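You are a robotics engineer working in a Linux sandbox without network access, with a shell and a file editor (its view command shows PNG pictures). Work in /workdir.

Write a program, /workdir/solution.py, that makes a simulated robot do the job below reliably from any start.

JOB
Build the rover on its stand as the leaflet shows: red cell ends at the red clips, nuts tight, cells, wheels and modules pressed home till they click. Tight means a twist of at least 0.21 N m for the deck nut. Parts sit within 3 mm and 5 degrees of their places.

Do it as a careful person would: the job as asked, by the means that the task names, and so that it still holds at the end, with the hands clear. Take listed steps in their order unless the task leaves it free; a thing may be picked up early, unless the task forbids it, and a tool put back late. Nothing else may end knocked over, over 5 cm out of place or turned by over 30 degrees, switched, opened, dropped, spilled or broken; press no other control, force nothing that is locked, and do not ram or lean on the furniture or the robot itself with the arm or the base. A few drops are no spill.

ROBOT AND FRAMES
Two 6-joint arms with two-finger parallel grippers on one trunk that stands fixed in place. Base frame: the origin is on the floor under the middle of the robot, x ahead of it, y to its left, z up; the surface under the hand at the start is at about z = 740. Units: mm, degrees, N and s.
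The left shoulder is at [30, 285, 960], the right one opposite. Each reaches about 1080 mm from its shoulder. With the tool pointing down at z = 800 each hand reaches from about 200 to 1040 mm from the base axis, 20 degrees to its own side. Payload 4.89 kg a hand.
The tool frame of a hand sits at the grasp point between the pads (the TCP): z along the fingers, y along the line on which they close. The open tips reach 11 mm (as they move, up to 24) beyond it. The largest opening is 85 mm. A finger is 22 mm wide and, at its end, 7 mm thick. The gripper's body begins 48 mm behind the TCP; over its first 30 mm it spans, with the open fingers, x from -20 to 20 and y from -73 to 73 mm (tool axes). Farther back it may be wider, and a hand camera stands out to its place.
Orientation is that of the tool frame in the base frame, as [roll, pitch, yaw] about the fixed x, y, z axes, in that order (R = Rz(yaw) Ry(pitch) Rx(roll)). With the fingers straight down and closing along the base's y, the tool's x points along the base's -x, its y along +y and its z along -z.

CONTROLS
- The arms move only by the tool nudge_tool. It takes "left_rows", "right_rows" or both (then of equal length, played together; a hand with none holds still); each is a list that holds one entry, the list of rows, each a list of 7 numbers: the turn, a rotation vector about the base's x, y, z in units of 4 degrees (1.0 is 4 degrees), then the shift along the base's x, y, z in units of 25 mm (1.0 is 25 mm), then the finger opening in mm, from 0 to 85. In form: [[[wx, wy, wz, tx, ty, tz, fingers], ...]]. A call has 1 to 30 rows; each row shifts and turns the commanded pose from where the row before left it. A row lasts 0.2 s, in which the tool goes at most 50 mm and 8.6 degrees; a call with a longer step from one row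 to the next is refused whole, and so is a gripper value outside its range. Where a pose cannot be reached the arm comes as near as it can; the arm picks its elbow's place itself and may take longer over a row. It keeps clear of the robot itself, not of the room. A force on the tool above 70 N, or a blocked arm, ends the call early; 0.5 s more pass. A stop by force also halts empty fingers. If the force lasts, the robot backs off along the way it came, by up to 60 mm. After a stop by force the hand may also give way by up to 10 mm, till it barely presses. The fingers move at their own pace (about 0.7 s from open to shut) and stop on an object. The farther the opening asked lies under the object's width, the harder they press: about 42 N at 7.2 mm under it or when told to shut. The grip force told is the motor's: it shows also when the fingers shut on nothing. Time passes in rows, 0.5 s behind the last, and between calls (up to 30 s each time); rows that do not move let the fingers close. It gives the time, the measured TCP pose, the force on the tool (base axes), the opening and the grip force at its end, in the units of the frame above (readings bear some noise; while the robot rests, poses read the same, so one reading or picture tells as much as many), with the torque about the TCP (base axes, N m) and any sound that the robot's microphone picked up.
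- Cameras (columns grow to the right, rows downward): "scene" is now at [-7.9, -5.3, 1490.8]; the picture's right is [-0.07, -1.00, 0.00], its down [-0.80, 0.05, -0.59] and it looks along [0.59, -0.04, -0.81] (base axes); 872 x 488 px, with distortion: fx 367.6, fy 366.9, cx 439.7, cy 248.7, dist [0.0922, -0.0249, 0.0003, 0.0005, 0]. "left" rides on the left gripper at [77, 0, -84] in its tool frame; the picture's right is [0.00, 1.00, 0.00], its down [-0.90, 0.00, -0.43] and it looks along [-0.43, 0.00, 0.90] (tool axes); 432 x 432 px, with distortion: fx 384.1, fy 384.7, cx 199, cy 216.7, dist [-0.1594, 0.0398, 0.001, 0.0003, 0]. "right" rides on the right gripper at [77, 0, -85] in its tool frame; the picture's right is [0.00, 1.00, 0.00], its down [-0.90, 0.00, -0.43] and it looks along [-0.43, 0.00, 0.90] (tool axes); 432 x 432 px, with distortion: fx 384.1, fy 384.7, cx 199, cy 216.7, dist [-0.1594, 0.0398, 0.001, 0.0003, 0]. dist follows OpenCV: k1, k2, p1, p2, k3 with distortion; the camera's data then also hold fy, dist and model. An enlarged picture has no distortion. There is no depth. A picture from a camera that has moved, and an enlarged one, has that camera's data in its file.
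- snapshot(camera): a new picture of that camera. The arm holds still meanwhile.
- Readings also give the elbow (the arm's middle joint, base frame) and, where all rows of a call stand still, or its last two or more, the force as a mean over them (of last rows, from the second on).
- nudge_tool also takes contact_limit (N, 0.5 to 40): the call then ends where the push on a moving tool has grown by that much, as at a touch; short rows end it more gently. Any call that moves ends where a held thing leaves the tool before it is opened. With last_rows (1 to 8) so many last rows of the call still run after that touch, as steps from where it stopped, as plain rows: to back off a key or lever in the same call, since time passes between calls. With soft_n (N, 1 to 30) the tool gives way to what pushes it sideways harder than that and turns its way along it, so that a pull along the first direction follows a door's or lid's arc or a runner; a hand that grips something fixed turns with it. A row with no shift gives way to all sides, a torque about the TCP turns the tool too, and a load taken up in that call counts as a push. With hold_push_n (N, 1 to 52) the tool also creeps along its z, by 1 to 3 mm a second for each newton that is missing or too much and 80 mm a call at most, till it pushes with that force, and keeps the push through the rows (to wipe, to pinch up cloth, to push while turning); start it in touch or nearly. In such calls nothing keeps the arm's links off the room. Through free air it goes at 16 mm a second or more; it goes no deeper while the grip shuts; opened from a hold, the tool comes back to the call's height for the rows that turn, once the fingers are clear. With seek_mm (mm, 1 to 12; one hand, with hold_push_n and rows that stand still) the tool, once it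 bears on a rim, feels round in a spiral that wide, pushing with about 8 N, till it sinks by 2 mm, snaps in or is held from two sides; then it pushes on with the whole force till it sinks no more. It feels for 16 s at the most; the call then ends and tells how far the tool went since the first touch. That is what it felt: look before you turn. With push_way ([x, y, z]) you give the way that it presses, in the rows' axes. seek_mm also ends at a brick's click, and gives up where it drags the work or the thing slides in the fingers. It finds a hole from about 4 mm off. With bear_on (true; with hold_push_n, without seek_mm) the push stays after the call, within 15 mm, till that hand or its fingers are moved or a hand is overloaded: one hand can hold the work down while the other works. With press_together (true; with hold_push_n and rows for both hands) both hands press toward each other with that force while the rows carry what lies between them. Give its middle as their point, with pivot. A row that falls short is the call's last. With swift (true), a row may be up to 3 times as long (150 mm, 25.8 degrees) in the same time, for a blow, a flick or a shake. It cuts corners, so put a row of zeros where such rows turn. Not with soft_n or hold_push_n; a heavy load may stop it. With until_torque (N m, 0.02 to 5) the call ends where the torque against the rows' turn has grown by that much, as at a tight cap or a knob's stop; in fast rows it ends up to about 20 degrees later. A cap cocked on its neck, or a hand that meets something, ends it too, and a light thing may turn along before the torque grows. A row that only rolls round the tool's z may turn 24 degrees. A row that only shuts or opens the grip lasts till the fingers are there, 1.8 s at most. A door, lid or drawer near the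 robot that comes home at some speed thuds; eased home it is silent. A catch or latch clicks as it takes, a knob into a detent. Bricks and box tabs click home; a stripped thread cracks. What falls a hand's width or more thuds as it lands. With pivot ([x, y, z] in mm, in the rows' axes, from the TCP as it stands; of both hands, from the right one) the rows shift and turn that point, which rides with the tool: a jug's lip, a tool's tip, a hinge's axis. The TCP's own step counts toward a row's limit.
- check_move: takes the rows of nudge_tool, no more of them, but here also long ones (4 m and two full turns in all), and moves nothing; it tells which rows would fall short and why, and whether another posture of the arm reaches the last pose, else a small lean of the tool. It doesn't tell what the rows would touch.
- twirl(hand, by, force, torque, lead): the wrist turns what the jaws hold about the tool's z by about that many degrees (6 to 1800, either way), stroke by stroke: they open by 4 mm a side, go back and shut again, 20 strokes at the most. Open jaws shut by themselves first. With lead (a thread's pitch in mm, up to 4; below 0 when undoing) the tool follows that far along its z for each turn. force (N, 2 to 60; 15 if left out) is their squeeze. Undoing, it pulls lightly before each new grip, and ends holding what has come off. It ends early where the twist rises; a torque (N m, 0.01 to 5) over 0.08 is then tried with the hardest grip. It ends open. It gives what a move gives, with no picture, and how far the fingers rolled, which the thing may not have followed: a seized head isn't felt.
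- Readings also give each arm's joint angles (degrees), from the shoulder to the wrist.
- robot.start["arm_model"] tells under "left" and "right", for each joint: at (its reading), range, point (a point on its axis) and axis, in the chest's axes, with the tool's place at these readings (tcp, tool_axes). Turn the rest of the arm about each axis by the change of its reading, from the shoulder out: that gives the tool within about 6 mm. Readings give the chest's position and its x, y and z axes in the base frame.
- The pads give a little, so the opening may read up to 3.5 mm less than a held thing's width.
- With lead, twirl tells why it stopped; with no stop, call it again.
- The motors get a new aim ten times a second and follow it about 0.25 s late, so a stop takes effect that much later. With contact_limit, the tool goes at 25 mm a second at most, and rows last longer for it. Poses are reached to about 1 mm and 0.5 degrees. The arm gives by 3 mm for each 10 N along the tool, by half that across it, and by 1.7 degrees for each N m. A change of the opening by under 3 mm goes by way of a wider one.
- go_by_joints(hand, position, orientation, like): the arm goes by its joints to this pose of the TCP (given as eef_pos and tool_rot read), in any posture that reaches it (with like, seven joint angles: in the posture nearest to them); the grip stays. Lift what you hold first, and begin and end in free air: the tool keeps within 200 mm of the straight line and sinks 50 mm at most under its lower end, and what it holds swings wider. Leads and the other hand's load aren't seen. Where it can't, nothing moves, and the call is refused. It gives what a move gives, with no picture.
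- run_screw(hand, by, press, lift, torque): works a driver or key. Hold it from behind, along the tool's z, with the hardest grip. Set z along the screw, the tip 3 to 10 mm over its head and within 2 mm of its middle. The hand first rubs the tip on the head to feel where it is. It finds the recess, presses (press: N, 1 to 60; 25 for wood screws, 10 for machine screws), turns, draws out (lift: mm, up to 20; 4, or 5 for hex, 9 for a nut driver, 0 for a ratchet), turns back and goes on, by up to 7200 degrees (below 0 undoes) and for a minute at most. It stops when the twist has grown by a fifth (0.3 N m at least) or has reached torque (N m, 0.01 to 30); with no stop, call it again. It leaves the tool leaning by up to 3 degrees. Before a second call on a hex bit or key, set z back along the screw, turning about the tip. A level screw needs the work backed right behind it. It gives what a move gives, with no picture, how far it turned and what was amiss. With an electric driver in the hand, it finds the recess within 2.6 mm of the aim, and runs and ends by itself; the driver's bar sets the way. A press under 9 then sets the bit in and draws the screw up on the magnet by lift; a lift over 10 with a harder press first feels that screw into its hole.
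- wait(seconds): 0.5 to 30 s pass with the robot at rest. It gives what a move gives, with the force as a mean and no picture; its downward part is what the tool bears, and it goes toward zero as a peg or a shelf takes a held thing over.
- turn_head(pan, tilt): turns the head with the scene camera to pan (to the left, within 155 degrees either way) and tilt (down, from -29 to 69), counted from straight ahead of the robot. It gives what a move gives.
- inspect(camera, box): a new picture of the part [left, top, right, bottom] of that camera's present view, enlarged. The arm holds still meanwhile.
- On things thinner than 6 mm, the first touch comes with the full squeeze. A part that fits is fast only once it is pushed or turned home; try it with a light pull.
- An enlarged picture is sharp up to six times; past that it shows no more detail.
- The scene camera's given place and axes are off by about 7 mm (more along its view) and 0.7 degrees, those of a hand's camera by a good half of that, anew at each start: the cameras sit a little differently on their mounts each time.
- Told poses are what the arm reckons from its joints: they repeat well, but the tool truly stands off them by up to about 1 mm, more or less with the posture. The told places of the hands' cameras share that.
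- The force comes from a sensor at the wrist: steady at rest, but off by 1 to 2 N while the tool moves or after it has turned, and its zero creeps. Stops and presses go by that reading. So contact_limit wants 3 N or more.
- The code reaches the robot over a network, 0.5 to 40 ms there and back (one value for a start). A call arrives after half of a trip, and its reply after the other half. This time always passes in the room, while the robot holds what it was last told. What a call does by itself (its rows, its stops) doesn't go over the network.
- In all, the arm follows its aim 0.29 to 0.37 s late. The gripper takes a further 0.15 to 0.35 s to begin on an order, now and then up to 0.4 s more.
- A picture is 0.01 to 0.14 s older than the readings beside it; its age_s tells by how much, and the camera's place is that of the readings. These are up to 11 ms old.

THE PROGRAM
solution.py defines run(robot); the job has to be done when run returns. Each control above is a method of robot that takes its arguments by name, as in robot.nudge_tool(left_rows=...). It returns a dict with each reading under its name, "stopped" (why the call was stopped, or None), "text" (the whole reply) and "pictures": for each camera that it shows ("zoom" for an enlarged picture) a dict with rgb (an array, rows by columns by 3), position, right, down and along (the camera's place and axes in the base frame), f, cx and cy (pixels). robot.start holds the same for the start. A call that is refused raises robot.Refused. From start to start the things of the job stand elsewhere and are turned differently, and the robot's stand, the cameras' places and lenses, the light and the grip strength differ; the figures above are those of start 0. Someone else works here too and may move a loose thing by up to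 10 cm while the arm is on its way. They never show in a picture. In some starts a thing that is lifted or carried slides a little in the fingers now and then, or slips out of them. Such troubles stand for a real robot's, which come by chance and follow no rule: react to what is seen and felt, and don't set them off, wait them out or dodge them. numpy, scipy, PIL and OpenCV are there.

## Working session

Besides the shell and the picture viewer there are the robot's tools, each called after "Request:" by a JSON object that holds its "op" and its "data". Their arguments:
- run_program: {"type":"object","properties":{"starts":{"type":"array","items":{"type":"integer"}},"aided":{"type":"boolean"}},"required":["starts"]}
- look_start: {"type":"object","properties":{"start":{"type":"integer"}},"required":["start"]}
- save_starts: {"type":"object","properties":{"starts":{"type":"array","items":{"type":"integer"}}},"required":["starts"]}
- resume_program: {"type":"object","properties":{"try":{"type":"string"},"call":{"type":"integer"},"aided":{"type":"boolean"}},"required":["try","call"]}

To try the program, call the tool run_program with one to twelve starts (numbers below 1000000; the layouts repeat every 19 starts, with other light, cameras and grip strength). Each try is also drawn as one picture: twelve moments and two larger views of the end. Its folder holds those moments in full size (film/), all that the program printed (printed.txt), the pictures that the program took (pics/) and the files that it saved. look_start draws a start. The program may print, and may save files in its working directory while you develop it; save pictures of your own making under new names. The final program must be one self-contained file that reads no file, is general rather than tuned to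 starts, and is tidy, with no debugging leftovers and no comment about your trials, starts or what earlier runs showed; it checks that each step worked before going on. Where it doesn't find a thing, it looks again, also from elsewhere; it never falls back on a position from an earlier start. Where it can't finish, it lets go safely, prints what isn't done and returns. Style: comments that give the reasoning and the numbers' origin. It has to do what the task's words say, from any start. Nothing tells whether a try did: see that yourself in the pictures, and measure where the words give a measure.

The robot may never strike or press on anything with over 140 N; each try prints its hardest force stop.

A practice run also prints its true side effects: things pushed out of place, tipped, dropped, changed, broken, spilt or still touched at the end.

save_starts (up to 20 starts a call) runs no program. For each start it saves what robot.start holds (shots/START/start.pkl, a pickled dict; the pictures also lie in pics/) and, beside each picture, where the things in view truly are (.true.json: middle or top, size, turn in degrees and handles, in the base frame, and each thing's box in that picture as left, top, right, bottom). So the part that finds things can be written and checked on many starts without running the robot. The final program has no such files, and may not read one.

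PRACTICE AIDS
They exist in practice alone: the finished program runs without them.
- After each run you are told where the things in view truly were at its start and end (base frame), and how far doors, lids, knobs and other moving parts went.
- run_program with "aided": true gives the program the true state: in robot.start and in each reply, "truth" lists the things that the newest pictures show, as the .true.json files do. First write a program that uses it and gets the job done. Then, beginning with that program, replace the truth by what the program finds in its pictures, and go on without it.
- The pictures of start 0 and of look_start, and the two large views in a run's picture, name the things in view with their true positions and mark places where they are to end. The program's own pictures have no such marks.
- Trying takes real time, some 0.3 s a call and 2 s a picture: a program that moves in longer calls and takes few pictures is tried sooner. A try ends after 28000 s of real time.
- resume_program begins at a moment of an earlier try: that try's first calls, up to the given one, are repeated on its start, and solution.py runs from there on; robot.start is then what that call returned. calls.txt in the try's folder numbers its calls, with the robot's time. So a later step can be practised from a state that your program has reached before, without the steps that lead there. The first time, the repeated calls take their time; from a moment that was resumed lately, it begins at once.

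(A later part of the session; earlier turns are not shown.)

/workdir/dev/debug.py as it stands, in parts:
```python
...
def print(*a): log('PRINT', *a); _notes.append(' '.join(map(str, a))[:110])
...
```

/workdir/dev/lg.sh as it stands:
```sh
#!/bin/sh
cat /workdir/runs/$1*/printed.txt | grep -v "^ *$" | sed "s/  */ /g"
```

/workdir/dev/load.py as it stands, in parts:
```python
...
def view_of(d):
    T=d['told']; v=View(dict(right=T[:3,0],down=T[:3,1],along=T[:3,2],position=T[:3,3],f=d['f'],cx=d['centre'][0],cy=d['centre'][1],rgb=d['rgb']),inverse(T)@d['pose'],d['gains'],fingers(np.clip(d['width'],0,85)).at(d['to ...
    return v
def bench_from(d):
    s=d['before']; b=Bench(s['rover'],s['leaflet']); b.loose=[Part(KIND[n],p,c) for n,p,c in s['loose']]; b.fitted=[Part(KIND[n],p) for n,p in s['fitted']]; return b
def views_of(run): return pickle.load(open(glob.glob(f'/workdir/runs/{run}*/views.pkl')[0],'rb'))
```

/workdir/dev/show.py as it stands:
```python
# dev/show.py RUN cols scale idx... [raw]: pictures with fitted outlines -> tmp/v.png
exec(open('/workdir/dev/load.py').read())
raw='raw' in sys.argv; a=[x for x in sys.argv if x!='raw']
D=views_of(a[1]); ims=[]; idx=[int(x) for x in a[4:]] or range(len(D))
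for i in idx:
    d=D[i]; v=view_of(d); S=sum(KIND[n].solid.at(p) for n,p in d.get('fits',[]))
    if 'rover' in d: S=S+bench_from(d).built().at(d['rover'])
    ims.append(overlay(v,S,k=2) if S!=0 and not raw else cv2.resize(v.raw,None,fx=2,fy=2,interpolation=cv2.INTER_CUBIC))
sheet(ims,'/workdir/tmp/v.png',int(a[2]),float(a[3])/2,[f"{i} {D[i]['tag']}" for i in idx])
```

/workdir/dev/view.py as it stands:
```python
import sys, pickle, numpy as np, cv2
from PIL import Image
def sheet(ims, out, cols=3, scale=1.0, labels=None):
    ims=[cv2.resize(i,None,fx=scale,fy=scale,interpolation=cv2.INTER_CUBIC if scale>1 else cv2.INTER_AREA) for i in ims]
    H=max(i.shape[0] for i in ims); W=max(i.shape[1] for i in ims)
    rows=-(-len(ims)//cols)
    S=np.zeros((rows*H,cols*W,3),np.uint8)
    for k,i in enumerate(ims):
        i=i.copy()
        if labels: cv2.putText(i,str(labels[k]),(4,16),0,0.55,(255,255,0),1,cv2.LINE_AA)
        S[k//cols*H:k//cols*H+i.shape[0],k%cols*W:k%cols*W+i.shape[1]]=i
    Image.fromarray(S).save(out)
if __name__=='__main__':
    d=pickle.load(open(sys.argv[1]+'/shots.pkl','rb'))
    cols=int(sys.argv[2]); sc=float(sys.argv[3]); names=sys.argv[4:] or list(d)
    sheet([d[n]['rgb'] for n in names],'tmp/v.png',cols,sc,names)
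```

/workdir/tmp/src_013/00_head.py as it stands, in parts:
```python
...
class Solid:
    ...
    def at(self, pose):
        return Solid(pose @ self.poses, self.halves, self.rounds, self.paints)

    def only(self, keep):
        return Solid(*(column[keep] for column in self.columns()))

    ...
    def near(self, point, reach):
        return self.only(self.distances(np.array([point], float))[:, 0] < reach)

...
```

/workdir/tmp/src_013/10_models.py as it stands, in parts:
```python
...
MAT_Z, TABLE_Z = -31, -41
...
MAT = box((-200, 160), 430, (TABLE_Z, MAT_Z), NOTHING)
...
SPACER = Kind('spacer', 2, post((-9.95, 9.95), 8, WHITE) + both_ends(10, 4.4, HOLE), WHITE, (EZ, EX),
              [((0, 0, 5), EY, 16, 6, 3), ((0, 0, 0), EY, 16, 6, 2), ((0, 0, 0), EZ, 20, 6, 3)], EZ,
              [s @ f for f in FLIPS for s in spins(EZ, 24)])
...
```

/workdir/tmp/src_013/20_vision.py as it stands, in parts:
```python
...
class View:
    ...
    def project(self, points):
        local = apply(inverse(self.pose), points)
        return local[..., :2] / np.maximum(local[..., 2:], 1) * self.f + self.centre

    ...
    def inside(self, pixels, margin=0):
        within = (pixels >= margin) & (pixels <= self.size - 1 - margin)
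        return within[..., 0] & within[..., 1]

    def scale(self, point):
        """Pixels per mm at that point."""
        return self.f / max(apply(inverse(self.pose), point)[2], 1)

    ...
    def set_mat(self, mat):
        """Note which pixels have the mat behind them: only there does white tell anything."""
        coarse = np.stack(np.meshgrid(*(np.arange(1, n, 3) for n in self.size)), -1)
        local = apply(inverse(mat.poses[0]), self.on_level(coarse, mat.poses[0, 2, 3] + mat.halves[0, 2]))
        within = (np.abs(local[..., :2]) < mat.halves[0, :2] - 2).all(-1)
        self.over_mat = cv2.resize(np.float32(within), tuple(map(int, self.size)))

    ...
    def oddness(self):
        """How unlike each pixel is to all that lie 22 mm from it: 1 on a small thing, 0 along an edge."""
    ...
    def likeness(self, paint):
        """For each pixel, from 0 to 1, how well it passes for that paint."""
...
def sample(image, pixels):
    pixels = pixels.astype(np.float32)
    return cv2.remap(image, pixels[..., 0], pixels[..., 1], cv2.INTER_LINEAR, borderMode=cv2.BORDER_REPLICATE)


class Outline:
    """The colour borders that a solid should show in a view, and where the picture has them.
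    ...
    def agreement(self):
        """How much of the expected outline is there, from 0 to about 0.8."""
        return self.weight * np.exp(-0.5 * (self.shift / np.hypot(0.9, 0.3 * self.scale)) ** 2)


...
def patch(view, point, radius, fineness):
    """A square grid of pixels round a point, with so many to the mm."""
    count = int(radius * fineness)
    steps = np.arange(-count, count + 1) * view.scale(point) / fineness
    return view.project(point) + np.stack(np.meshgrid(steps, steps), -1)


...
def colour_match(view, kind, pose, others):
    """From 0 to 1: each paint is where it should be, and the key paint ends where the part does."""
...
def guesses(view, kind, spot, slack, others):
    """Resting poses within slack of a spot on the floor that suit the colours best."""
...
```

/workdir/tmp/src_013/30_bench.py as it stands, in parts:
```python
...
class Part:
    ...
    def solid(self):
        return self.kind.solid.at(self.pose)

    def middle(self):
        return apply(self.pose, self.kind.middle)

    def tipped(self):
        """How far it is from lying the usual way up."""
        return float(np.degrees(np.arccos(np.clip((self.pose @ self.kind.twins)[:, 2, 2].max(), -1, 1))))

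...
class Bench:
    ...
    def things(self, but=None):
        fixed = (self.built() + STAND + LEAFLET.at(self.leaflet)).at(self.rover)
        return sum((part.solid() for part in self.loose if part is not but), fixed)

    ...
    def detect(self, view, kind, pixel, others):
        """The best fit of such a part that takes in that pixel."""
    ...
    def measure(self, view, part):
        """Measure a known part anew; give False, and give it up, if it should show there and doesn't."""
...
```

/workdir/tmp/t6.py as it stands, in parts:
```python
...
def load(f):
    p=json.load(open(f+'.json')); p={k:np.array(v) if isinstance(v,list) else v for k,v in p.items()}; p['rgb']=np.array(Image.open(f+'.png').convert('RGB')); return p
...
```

Request:
{"op": "run_program", "data": {"starts": [55,47,40,52], "aided": true}}

```text
start 55: the program ran to its end; ended at 373 s after 145 calls; force stops 0; side effects: none; picture: runs/013_start55/film.png
truly, at the start (base frame, mm): gear motor middle [400.0, 212.0, 760.0], turned 90.0 degrees; gear motor middle [400.0, -113.0, 760.0], turned 90.0 degrees; gear motor middle [455.0, 212.0, 760.0], turned 90.0 degrees; gear motor middle [455.0, -113.0, 760.0], turned 90.0 degrees; deck spacer middle [679.0, -46.0, 760.0], turned 154.0 degrees; deck spacer middle [316.0, 428.0, 747.0], turned -93.0 degrees; top deck middle [635.0, -220.0, 765.0], turned 0.0 degrees; rover wheel middle [420.0, 325.0, 758.0], turned -90.0 degrees; rover wheel middle [420.0, -225.0, 758.0], turned -90.0 degrees; rover wheel middle [420.0, 415.0, 758.0], turned -90.0 degrees; rover wheel middle [420.0, -315.0, 758.0], turned -90.0 degrees; battery cell middle [616.0, 139.0, 759.0], turned 30.0 degrees; deck nut middle [566.0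, -35.0, 757.0], turned -49.0 degrees; battery cell middle [604.0, 263.0, 759.0], turned 127.0 degrees; deck nut middle [491.0, -172.0, 757.0], turned -26.0 degrees; controller board middle [497.0, 294.0, 760.0], turned 102.0 degrees
truly, at the end (base frame, mm): gear motor middle [400.0, 213.0, 760.0], turned 90.0 degrees; gear motor middle [400.0, -112.0, 760.0], turned 90.0 degrees; gear motor middle [455.0, 213.0, 760.0], turned 90.0 degrees; gear motor middle [455.0, -112.0, 760.0], turned 90.0 degrees; deck spacer middle [600.0, 51.0, 791.0], turned 157.0 degrees; deck spacer middle [316.0, 428.0, 747.0], turned -93.0 degrees; top deck middle [635.0, -220.0, 765.0], turned 0.0 degrees; rover wheel middle [420.0, 325.0, 758.0], turned -90.0 degrees; rover wheel middle [420.0, -225.0, 758.0], turned -90.0 degrees; rover wheel middle [420.0, 415.0, 758.0], turned -90.0 degrees; rover wheel middle [420.0, -315.0, 758.0], turned -90.0 degrees; battery cell middle [616.0, 139.0, 759.0], turned 30.0 degrees; deck nut middle [566.0, -35.0, 757.0], turned -49.0 degrees; battery cell middle [604.0, 263.0, 759.0], turned 127.0 degrees; deck nut middle [491.0, -172.0, 757.0], turned -26.0 degrees; controller board middle [497.0, 294.0, 760.0], turned 102.0 degrees
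                                                                                                                                                                                                                                                                                                                                                                                                                                                                                                                                                                                                                                                                                                                                                                                                                                                                                                                                                                                                                                                                                                                                                                                                                                                                                                                                                                                                                                                                                                                                                                                                                                                                                                                                                                                                                                                                                                                                                                                                                                                                                                                                                                                        
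spacer: the spacer cannot be grasped as it lies
spacer: the spacer is not where it was
spacer: the spacer is not where it was
spacer: the spacer is not where it was
spacer: the spacer is not in the fingers
spacer: the spacer is not where it was
spacer: the spacer is not where it was
Giving up: no spacer could be fitted.  Not done: spacer, cell, cell, line sensor, motor, motor, motor, motor,

start 47: the program ran to its end; ended at 1328 s after 537 calls; force stops 0; side effects: none; picture: runs/013_start47/film.png
truly, at the start (base frame, mm): gear motor middle [400.0, 112.0, 760.0], turned 90.0 degrees; gear motor middle [400.0, -213.0, 760.0], turned 90.0 degrees; gear motor middle [455.0, 112.0, 760.0], turned 90.0 degrees; gear motor middle [455.0, -213.0, 760.0], turned 90.0 degrees; deck spacer middle [338.0, 158.0, 760.0], turned 167.0 degrees; deck spacer middle [385.0, -95.0, 760.0], turned -102.0 degrees; top deck middle [635.0, -320.0, 765.0], turned 0.0 degrees; rover wheel middle [455.0, 196.0, 758.0], turned 25.0 degrees; rover wheel middle [331.0, -287.0, 757.0], turned 89.0 degrees; rover wheel middle [420.0, 315.0, 758.0], turned -90.0 degrees; rover wheel middle [420.0, -415.0, 758.0], turned -90.0 degrees; battery cell middle [703.0, 134.0, 753.0], turned -90.0 degrees; deck nut middle [539.0, -155.0, 757.0], turned 167.0 degrees; battery cell middle [577.0, 37.0, 759.0], turned 81.0 degrees; deck nut middle [501.0, -237.0, 757.0], turned 43.0 degrees; controller board middle [594.0, 170.0, 760.0], turned -114.0 degrees
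truly, at the end (base frame, mm): gear motor middle [469.0, -7.0, 791.0], turned -91.0 degrees; gear motor middle [468.0, -91.0, 791.0], turned -90.0 degrees; gear motor middle [600.0, -8.0, 791.0], turned -90.0 degrees; gear motor middle [600.0, -92.0, 791.0], turned -91.0 degrees; top deck middle [535.0, -49.0, 808.0], turned -91.0 degrees; rover wheel middle [600.0, 15.0, 791.0], turned 0.0 degrees; rover wheel middle [599.0, -115.0, 791.0], turned 179.0 degrees; rover wheel middle [469.0, 16.0, 791.0], turned 179.0 degrees; rover wheel middle [468.0, -114.0, 791.0], turned 0.0 degrees; battery cell middle [512.0, -49.0, 791.0], turned -90.0 degrees; deck nut middle [600.0, -50.0, 814.0], turned 126.0 degrees; battery cell middle [556.0, -50.0, 790.0], turned -91.0 degrees; deck nut middle [468.0, -49.0, 814.0], turned 18.0 degrees; controller board middle [535.0, -49.0, 817.0], turned -91.0 degrees; sonar sensor middle [440.0, -49.0, 824.0], turned -90.0 degrees; line sensor middle [429.0, -48.0, 787.0], turned -90.0 degrees
                                                                                                                                                                                                                                                                                                                                                                                                                                                                                                                                                                                                                                                                                                                                                                                                                                                                                                                                                                                                                                                                                                                                                                                                                                                                                                                                                                                                         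                                                                                                                                                                                                                                                                                                                                                                                                                                                                                                                                                                                                                                                                                                                                                                                                                                                                                                                                                                                                                                                                                                                                                                      
The rover is built.

start 40: the program ran to its end; ended at 1356 s after 537 calls; force stops 0; side effects: none; picture: runs/013_start40/film.png
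truly, at the start (base frame, mm): gear motor middle [400.0, 63.0, 760.0], turned 90.0 degrees; gear motor middle [400.0, -262.0, 760.0], turned 90.0 degrees; gear motor middle [455.0, 63.0, 760.0], turned 90.0 degrees; gear motor middle [455.0, -262.0, 760.0], turned 90.0 degrees; deck spacer middle [566.0, 104.0, 760.0], turned 139.0 degrees; deck spacer middle [310.0, 215.0, 750.0], turned -123.0 degrees; top deck middle [635.0, -370.0, 765.0], turned 0.0 degrees; rover wheel middle [401.0, 142.0, 758.0], turned 77.0 degrees; rover wheel middle [318.0, -326.0, 754.0], turned -115.0 degrees; rover wheel middle [420.0, 265.0, 758.0], turned -90.0 degrees; rover wheel middle [420.0, -465.0, 758.0], turned -90.0 degrees; battery cell middle [639.0, 80.0, 759.0], turned -90.0 degrees; deck nut middle [561.0, -222.0, 757.0], turned -99.0 degrees; battery cell middle [618.0, -10.0, 759.0], turned -113.0 degrees; deck nut middle [538.0, -285.0, 757.0], turned 47.0 degrees; controller board middle [470.0, -15.0, 760.0], turned -85.0 degrees
truly, at the end (base frame, mm): gear motor middle [469.0, -57.0, 791.0], turned -91.0 degrees; gear motor middle [469.0, -142.0, 791.0], turned -90.0 degrees; gear motor middle [601.0, -58.0, 791.0], turned -91.0 degrees; gear motor middle [600.0, -143.0, 791.0], turned -90.0 degrees; deck spacer middle [601.0, -100.0, 791.0], turned 142.0 degrees; top deck middle [535.0, -100.0, 808.0], turned -91.0 degrees; rover wheel middle [601.0, -36.0, 791.0], turned -1.0 degrees; rover wheel middle [600.0, -165.0, 791.0], turned 0.0 degrees; rover wheel middle [470.0, -35.0, 791.0], turned 179.0 degrees; rover wheel middle [469.0, -164.0, 791.0], turned 0.0 degrees; battery cell middle [513.0, -100.0, 790.0], turned -90.0 degrees; deck nut middle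 [601.0, -101.0, 814.0], turned -130.0 degrees; battery cell middle [557.0, -100.0, 790.0], turned -90.0 degrees; deck nut middle [469.0, -99.0, 814.0], turned 23.0 degrees; controller board middle [535.0, -100.0, 817.0], turned -90.0 degrees; sonar sensor middle [441.0, -99.0, 824.0], turned -91.0 degrees
                                                                                                                                                                                                                                                                                                                                                                                                                                                                                                                                                                                                                                                                                                                                                                                                                                                                                                                                                                                                                                                                                                                                                                                                                                                                                                                                                                                                                                                                                                                                                                                                                                                                                                                                                                                                                                                                                                                                                                                                                                                                                                                                                                            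                                                                                                                                                                                                                                                                                                                       
motor: the motor is not in the fingers
motor: the motor is not where it was
The rover is built.

start 52: the program ran to its end; ended at 1262 s after 500 calls; force stops 0; side effects: none; picture: runs/013_start52/film.png
truly, at the start (base frame, mm): gear motor middle [400.0, 163.0, 760.0], turned 89.0 degrees; gear motor middle [400.0, -163.0, 760.0], turned 91.0 degrees; gear motor middle [455.0, 163.0, 760.0], turned 89.0 degrees; gear motor middle [455.0, -163.0, 760.0], turned 91.0 degrees; deck spacer middle [316.0, 289.0, 747.0], turned 84.0 degrees; deck spacer middle [670.0, 254.0, 760.0], turned 127.0 degrees; top deck middle [635.0, -270.0, 765.0], turned 0.0 degrees; rover wheel middle [420.0, 275.0, 758.0], turned -90.0 degrees; rover wheel middle [420.0, -275.0, 758.0], turned -90.0 degrees; rover wheel middle [420.0, 365.0, 758.0], turned -90.0 degrees; rover wheel middle [450.0, -466.0, 748.0], turned 178.0 degrees; battery cell middle [639.0, 180.0, 759.0], turned -90.0 degrees; deck nut middle [496.0, -133.0, 757.0], turned -8.0 degrees; battery cell middle [576.0, 129.0, 759.0], turned 180.0 degrees; deck nut middle [535.0, -210.0, 757.0], turned -90.0 degrees; controller board middle [615.0, 280.0, 760.0], turned -90.0 degrees
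truly, at the end (base frame, mm): gear motor middle [470.0, 43.0, 791.0], turned -91.0 degrees; gear motor middle [469.0, -42.0, 791.0], turned -91.0 degrees; gear motor middle [602.0, 41.0, 791.0], turned -91.0 degrees; gear motor middle [601.0, -43.0, 791.0], turned -91.0 degrees; deck spacer middle [601.0, -1.0, 791.0], turned 124.0 degrees; top deck middle [536.0, 0.0, 808.0], turned -91.0 degrees; rover wheel middle [602.0, 64.0, 791.0], turned 179.0 degrees; rover wheel middle [600.0, -65.0, 791.0], turned -1.0 degrees; rover wheel middle [470.0, 65.0, 791.0], turned 179.0 degrees; rover wheel middle [469.0, -64.0, 791.0], turned 179.0 degrees; battery cell middle [513.0, 0.0, 791.0], turned -91.0 degrees; deck nut middle [601.0, -1.0, 814.0], turned -39.0 degrees; battery cell middle [557.0, 0.0, 791.0], turned -90.0 degrees; deck nut middle [469.0, 1.0, 814.0], turned -114.0 degrees; controller board middle [536.0, 0.0, 817.0], turned -91.0 degrees; sonar sensor middle [442.0, 2.0, 824.0], turned -91.0 degrees
                                                                                                                                                                                                                                                                                                                                                                                                                                                                                                                                                                                                                                                                                                                                                                                                                                                                                                                                                                                                                                                                                                                                                                                                                                                                                                                                                                                                                    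                                                                                                                                                                                                                                                                                                                                                                                                                                                                                                                                                                                                                                                                                                                                                                                                                                                                                                                                                                                                                                                                                                                                                           
The rover is built.
```

```bash
cd /workdir; dev/lg.sh 013_start55 | grep -v calibrate | cut -c1-230 | sed -n 1,75p
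```

```text
[45 86s c20] nudge cont=4 F [-0.1 -0.1 1. ] w 0.0 TOUCH :: 
[46 88s c21] touch rise -0.97
[74 177s c32] v12 search 25.0s deck 0.54[ 102 -271 -17] motor 0.62[-81 162 -22] motor 0.60[ -80 -164 -21] motor 0.59[-135 -164 -21] motor 0.56[-135 163 -22] cell 0.49[ 80 89 -22] cell 0.49[ 69 212 -22] controller 0.39[-39 244 -21]
[74 183s c32] v12 search 6.1s MISSING ['spacer']
[105 206s c34] v13 search 1.3s spacer 0.25[175 -31 -31]T MISSING []
[105 206s c34] ==== spacer
[108 210s c36] v14 measure spacer True 0.29 at [175.7 -30.4 -30.7] moved [ 0.2 0.5 -0. ] tipped 74.04
[108 213s c36] plan spacer 3.1s cost 32.5 right w16 o32 lean 14/60 yaw 1/90 mid [-2. 0. 21.] slide [0. 0. 0.]
[108 214s c36] plan spacer 0.8s cost 6.8 right w16 o32 lean 0/0 yaw 0/0 mid [ 0. 0. 23.] slide [0. 0. 0.]
[114 220s c38] v15 measure spacer True 0.62 at [146.3 -96.4 -20.9] moved [ 1.4 0.2 -0.7] tipped 1.12
[114 221s c38] plan spacer 1.1s cost 6.9 right w16 o32 lean 1/0 yaw 0/0 mid [ 0. -0. 23.] slide [0. 0. 0.]
[129 237s c47] v16 sight spacer w 14.8 score 0.34 load moved [-0.28 -0.42 -0.01] turned [0. 0.5 0. ] rover [ 0. 1.84 -0.3 ]
[141 249s c52] nudge cont=4 off [-0.03 0.5 13.73] F [-0.1 0.2 1.1] w 14.8 TOUCH :: 
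[149 265s c53] nudge hold=8 seek=4 off [-0.63 1.1 -5.37] F [ 1.3 -0.9 1.5] w 14.8 stopped in row 8 (right hand): it sank and bears again, or is held from two sides :: the right tool went since the first touch: [-1.1, 0.3, 0.3] | 
[150 268s c54] insert spacer True off [-0.53 1.1 -5.07]
[153 274s c57] v17 inspect spacer True 0.26 [ 0.3 -3.9 0. -0.2 -0.2 1.2]
[153 274s c57] ==== spacer
[153 278s c57] plan spacer 4.7s cost 30.5 right w16 o32 lean 14/60 yaw 1/0 mid [-2. 0. 22.] slide [0. 0. 0.]
[153 279s c57] plan spacer 0.2s None
[153 279s c57] plan spacer 0.1s None
[153 279s c57] plan spacer 0.2s cost 5.9 right w16 o32 lean 16/0 yaw 0/0 mid [ 5. 0. 18.] slide [0. 0. 0.]
[162 291s c60] v18 measure spacer True 0.24 at [171.3 -31.3 -28.7] moved [-2.8 0.3 2.1] tipped 53.5
[162 291s c60] plan spacer 0.2s cost 9.0 right w16 o32 lean 22/15 yaw 0/0 mid [ 5. 0. 23.] slide [0. 0. 0.]
[170 302s c64] PRINT spacer: the spacer is not in the fingers
[175 335s c67] plan spacer 24.0s cost 17.1 right w16 o32 lean 9/45 yaw 1/-74 mid [10. 0. 22.] slide [0. 0. 0.]
[202 375s c71] v19 measure spacer True 0.25 at [174.5 -18.8 -31.1] moved [ 3.2 12.6 -2.4] tipped 78.04
[202 376s c71] plan spacer 0.3s None
[202 376s c71] PRINT spacer: the spacer cannot be grasped as it lies
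[208 384s c74] plan spacer 0.4s None
[208 384s c74] plan spacer 0.2s None
[208 385s c74] plan spacer 0.2s None
[208 385s c74] plan spacer 0.5s cost 6.2 right w16 o32 lean 12/0 yaw -180/0 mid [-5. 0. 18.] slide [0. 0. 0.]
[217 403s c77] v20 measure spacer False 0.25 at [174.5 -18.8 -31.1] moved [0. 0. 0.] tipped 78.04
[217 403s c77] PRINT spacer: the spacer is not where it was
[228 424s c82] v21 search 0.8s MISSING ['spacer']
[231 431s c84] v22 search 2.1s spacer 0.25[174 -87 -32]T MISSING []
[231 436s c84] plan spacer 4.3s cost 23.9 right w16 o32 lean 37/60 yaw 1/0 mid [ 2. 0. 22.] slide [0. 0. 0.]
[231 436s c84] plan spacer 0.1s None
[231 436s c84] plan spacer 0.1s None
[231 437s c84] plan spacer 0.3s cost 5.2 right w16 o32 lean 8/0 yaw 2/0 mid [ 5. 0. 18.] slide [0. 0. 0.]
[241 450s c86] v23 measure spacer True 0.23 at [169.3 -96.7 -24. ] moved [ -5. -10.1 7.8] tipped 62.32
[241 451s c86] plan spacer 0.4s cost 7.7 right w16 o32 lean 28/0 yaw 0/0 mid [ 5. 0. 18.] slide [0. 0. 0.]
[245 459s c90] v24 measure spacer False 0.23 at [169.3 -96.7 -24. ] moved [0. 0. 0.] tipped 62.32
[245 459s c90] PRINT spacer: the spacer is not where it was
[252 469s c95] v25 search 1.3s MISSING ['spacer']
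[256 478s c97] v26 search 2.0s spacer 0.25[ 174 -213 -30]T MISSING []
[256 482s c97] plan spacer 4.5s cost 22.7 right w16 o32 lean 38/60 yaw 1/0 mid [ 2. 0. 21.] slide [0. 0. 0.]
[256 483s c97] plan spacer 0.2s None
[256 483s c97] plan spacer 0.1s None
[256 483s c97] plan spacer 0.3s cost 4.8 right w16 o32 lean 8/0 yaw 0/0 mid [ 5. 0. 18.] slide [0. 0. 0.]
[265 497s c99] v27 measure spacer False 0.25 at [ 174.2 -213.4 -30.1] moved [0. 0. 0.] tipped 82.54
[265 497s c99] PRINT spacer: the spacer is not where it was
[271 510s c104] v28 search 1.3s MISSING ['spacer']
[274 516s c106] v29 search 1.4s spacer 0.23[ 174 -283 -32]T MISSING []
[274 524s c106] plan spacer 7.8s cost 26.1 right w16 o32 lean 23/60 yaw 0/0 mid [ 4. 0. 24.] slide [0. 0. 0.]
[274 524s c106] plan spacer 0.2s None
[274 525s c106] plan spacer 0.1s None
[274 525s c106] plan spacer 0.2s cost 4.6 right w16 o32 lean 7/0 yaw 1/0 mid [ 5. 0. 18.] slide [0. 0. 0.]
[286 539s c108] v30 measure spacer True 0.2 at [ 167.9 -272.7 -23.2] moved [-5.7 10. 8.8] tipped 62.45
[286 540s c108] v30 measure deck True 0.7 at [ 98.9 -271.3 -16.4] moved [-0.3 0.9 0.9] tipped 0.67
[286 540s c108] plan spacer 0.2s cost 7.3 right w16 o32 lean 28/0 yaw 0/0 mid [ 5. 0. 18.] slide [0. 0. 0.]
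[292 547s c112] v31 measure spacer True 0.23 at [ 167.1 -271.5 -24.1] moved [-0.8 1.1 -0.9] tipped 41.64
[292 548s c112] v31 measure deck True 0.67 at [ 99.2 -271.5 -16. ] moved [ 0.3 -0.2 0.4] tipped 0.8
[292 548s c112] plan spacer 0.2s cost 9.9 right w16 o32 lean 33/15 yaw 1/0 mid [ 5. 0. 23.] slide [0. 0. 0.]
[301 562s c116] PRINT spacer: the spacer is not in the fingers
[305 575s c119] plan spacer 5.1s cost 9.5 right w16 o32 lean 27/15 yaw 164/0 mid [-1. 0. 23.] slide [0. 0. 0.]
[319 598s c123] v32 measure spacer False 0.23 at [ 167.1 -271.5 -24.1] moved [0. 0. 0.] tipped 41.64
[319 598s c123] PRINT spacer: the spacer is not where it was
[330 618s c128] v33 search 1.0s MISSING ['spacer']
[334 625s c130] v34 search 1.4s spacer 0.27[ 169 -376 -21]T MISSING []
[334 629s c130] plan spacer 3.5s cost 14.5 right w16 o32 lean 46/30 yaw -160/90 mid [-2. 0. 23.] slide [0. 0. 0.]
[340 639s c132] v35 measure spacer True 0.24 at [ 170.9 -388. -26.5] moved [ 2. -11.7 -5.2] tipped 74.83
[348 652s c135] v36 measure spacer True 0.25 at [ 211.4 -395.4 -28.8] moved [40.5 -7.1 -2.5] tipped 23.49
[348 657s c135] plan spacer 4.8s cost 11.3 right w16 o32 lean 23/0 yaw -164/0 mid [ 0. 0. 23.] slide [0. 0. 0.]
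[359 680s c139] v37 measure spacer False 0.25 at [ 211.4 -395.4 -28.8] moved [0. 0. 0.] tipped 23.49
```

```bash
cd /workdir; export OMP_NUM_THREADS=1; python3 dev/show.py 013_start55 4 0.9 13 14 18 19 22 26 34 36; cp tmp/v.png tmp/v1.png; python3 dev/show.py 013_start55 2 1.0 1 2 raw
```

```text
(no output)
```

View /workdir/tmp/v1.png

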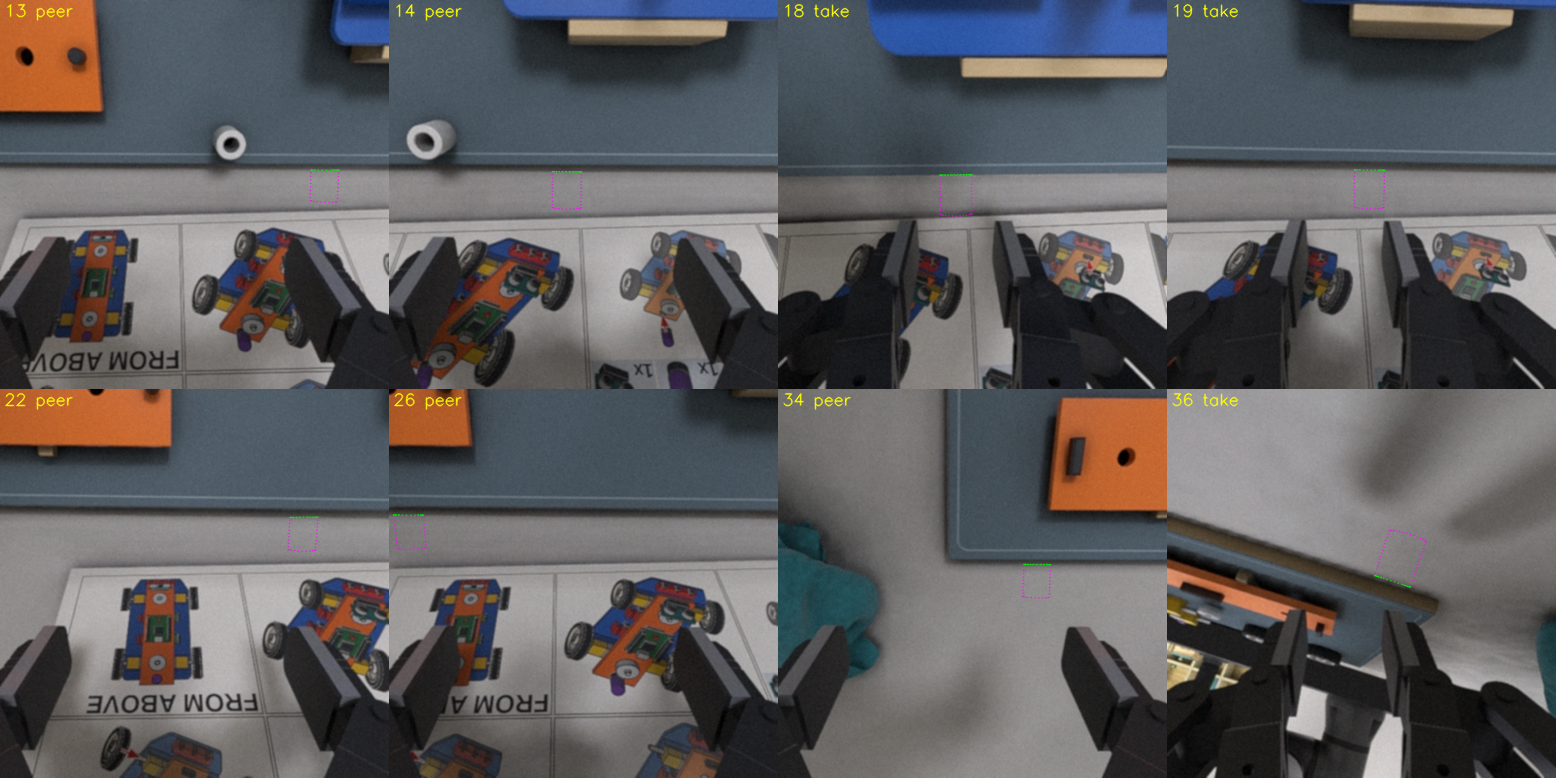

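View /workdir/tmp/v.png

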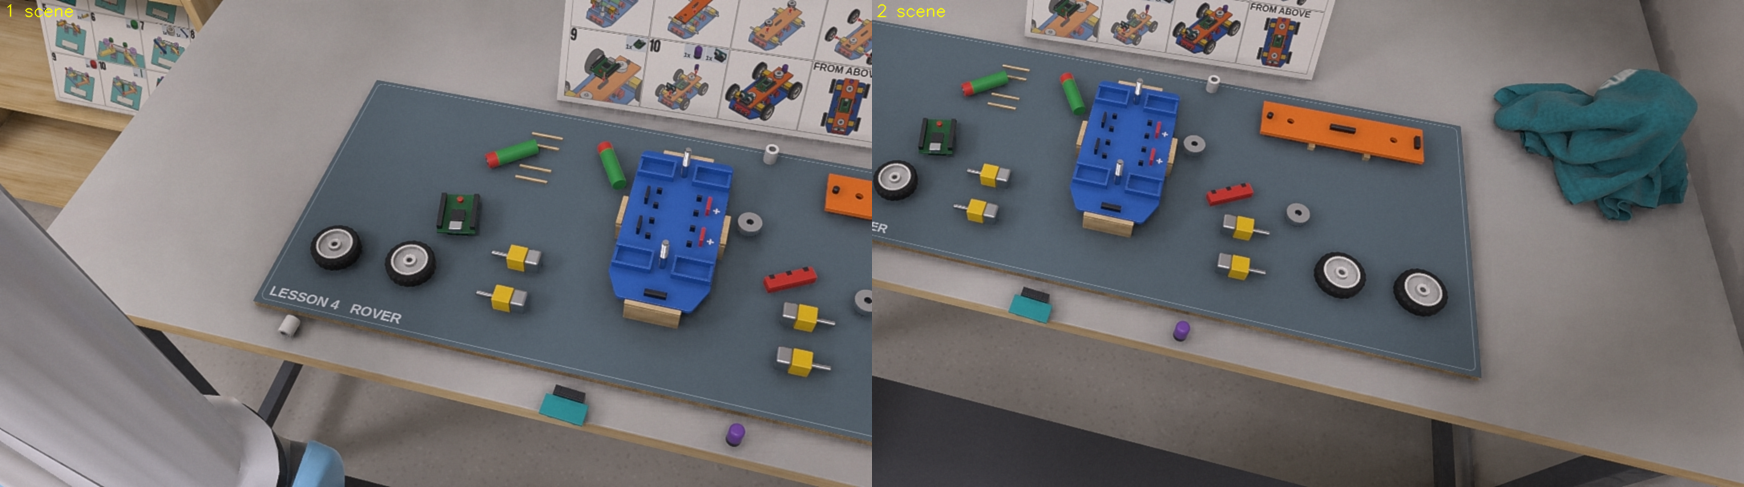

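```bash
cd /workdir; export OMP_NUM_THREADS=1; cat > dev/t_white.py <<'EOF'
exec(open('/workdir/dev/load.py').read())
def truth_spacer(D):
    for d in D:
        for t in d['truth'] or []:
            if 'spacer' in t['name'] and t['centre'][2]<752: return np.array(t['centre'],float)
def show(tag,v,b,pt):
    v.set_mat(MAT.at(b.rover)); b.loose=[p for p in b.loose if p.kind is not SPACER]
    p=b.detect(v,SPACER,v.project(pt),b.things()); o=Outline(v,p.solid(),1.5 if p.score else 1,b.things().near(pt,100)) if p.score else None
    q=Part(SPACER,p.pose); b.loose.append(q); q.score=0; ok=b.measure(v,q) if p.score else 0
    print(tag,f'detect {p.score:.2f} t{p.tipped():.0f} off {np.linalg.norm((p.middle()-pt)[:2]):.0f} col {colour_match(v,SPACER,p.pose,None):.2f} measure {q.score:.2f} t{q.tipped():.0f}', o and np.percentile(o.weight,(20,50,80)).round(2))
for run in ('013_start55','012_start36','011_start33','013_start52','011_start27','011_start21','013_start40','011_start20','012_start37'):
    D=views_of(run); c=truth_spacer(D); n=max(i for i,d in enumerate(D) if d['tag']=='calibrate_hand'); k=0
    for i,d in enumerate(D[:30]):
        if i==0 or d['tag'] not in('scene','peer','take') or d['tag']=='scene' and i>2: continue
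        if d['truth'] and i>2 and not any('spacer' in t['name'] and np.linalg.norm(t['centre']-c)<4 for t in d['truth']): continue
        v=view_of(d); b=bench_from(D[max(i,n+1)])
        if v.inside(v.project(c),25) and k<3: show(f'REAL {run[9:]} v{i} {d["tag"]}',v,b,c); k+=1
D=views_of('013_start55')
for i in (13,14,18,19,22,26,34,36): show(f'PHANTOM v{i}',view_of(D[i]),bench_from(D[i]),D[i]['fits'][0][1][:3,3])
EOF
python3 dev/t_white.py
```

```text
REAL 55 v1 scene detect 0.17 t90 off 8 col 0.57 measure 0.00 t90 [0.13 0.66 0.81]
REAL 36 v1 scene detect 0.18 t90 off 7 col 0.57 measure 0.00 t90 [0.12 0.56 0.83]
REAL 33 v1 scene detect 0.37 t90 off 1 col 0.82 measure 0.38 t87 [0.48 0.55 0.76]
REAL 52 v1 scene detect 0.14 t90 off 6 col 0.62 measure 0.00 t90 [0.14 0.55 0.79]
REAL 52 v13 peer detect 0.33 t90 off 1 col 0.78 measure 0.32 t90 [0.49 0.54 0.57]
REAL 52 v17 take detect 0.07 t2 off 14 col 0.56 measure 0.00 t2 [0.16 0.26 0.3 ]
REAL 27 v1 scene detect 0.52 t0 off 2 col 0.82 measure 0.52 t0 [0.5  0.88 0.94]
REAL 27 v2 scene detect 0.48 t0 off 3 col 0.80 measure 0.48 t0 [0.5  0.83 0.94]
REAL 21 v1 scene detect 0.36 t0 off 3 col 0.75 measure 0.36 t0 [0.42 0.55 0.93]
REAL 40 v1 scene detect 0.39 t0 off 3 col 0.75 measure 0.39 t0 [0.45 0.56 0.94]
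REAL 40 v14 peer detect 0.37 t0 off 1 col 0.76 measure 0.37 t0 [0.44 0.56 0.73]
REAL 40 v18 take detect 0.38 t0 off 1 col 0.76 measure 0.38 t0 [0.5  0.56 0.74]
REAL 20 v1 scene detect 0.42 t0 off 1 col 0.79 measure 0.42 t0 [0.41 0.71 0.92]
REAL 20 v2 scene detect 0.43 t0 off 1 col 0.80 measure 0.43 t0 [0.44 0.71 0.91]
REAL 37 v1 scene detect 0.38 t0 off 4 col 0.75 measure 0.38 t0 [0.42 0.56 0.94]
PHANTOM v13 detect 0.21 t76 off 10 col 0.79 measure 0.27 t76 [0.11 0.17 0.78]
PHANTOM v14 detect 0.25 t75 off 10 col 0.79 measure 0.29 t74 [0.11 0.15 0.82]
PHANTOM v18 detect 0.12 t0 off 13 col 0.67 measure 0.00 t0 [0.16 0.25 0.73]
PHANTOM v19 detect 0.24 t78 off 12 col 0.80 measure 0.29 t78 [0.1  0.17 0.79]
PHANTOM v22 detect 0.25 t83 off 1 col 0.79 measure 0.25 t83 [0.1  0.16 0.8 ]
PHANTOM v26 detect 0.25 t82 off 1 col 0.79 measure 0.24 t83 [0.11 0.18 0.79]
PHANTOM v34 detect 0.27 t74 off 14 col 0.80 measure 0.25 t74 [0.1  0.19 0.8 ]
PHANTOM v36 detect 0.06 t0 off 5 col 0.65 measure 0.25 t23 [0.12 0.15 0.23]
```

```bash
cd /workdir; export OMP_NUM_THREADS=1; cat >> dev/load.py <<'EOF'
def crop(v,S,c,r,oth=None,size=150):
    px=patch(v,c,r,size/r); im=sample(v.raw,px).copy(); k=(px[0,1,0]-px[0,0,0])
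    if S is not None:
        o=Outline(v,S,1,oth)
        for p,a in zip((o.pixels-px[0,0])/k,o.agreement()): cv2.circle(im,tuple(int(x) for x in p.round()),2,(0,255,0) if a>.3 else (255,0,255),-1)
    return im
EOF
cat > tmp/t.py <<'EOF'
exec(open('/workdir/dev/t_white.py').read().split("for run in")[0])
ims=[];names=[]
for run,i in (('013_start55',1),('012_start36',1),('013_start52',1),('013_start52',17)):
    D=views_of(run); c=truth_spacer(D); n=max(i for i,d in enumerate(D) if d['tag']=='calibrate_hand'); v=view_of(D[i]); b=bench_from(D[max(i,n+1)]); v.set_mat(MAT.at(b.rover))
    spot=np.r_[c[:2],b.rover[2,3]+TABLE_Z]; G=guesses(v,SPACER,spot,13,b.things().only(slice(0,5)))
    ims.append(crop(v,None,c,35)); names.append(f'{run[9:]} {v.scale(c):.1f}')
    px=patch(v,c,35,150/35); ims.append(np.uint8(255*np.stack([sample(v.likeness(WHITE),px),sample(v.over_mat,px),sample(v.oddness(),px)],-1))); names.append('white mat odd')
    for k in range(3):
        ims.append(crop(v,SPACER.solid.at(G[k]) if k<len(G) else None,c,35)); names.append('')
sheet(ims,'/workdir/tmp/v.png',5,1,names)
EOF
python3 tmp/t.py
```

```text
(no output)
```

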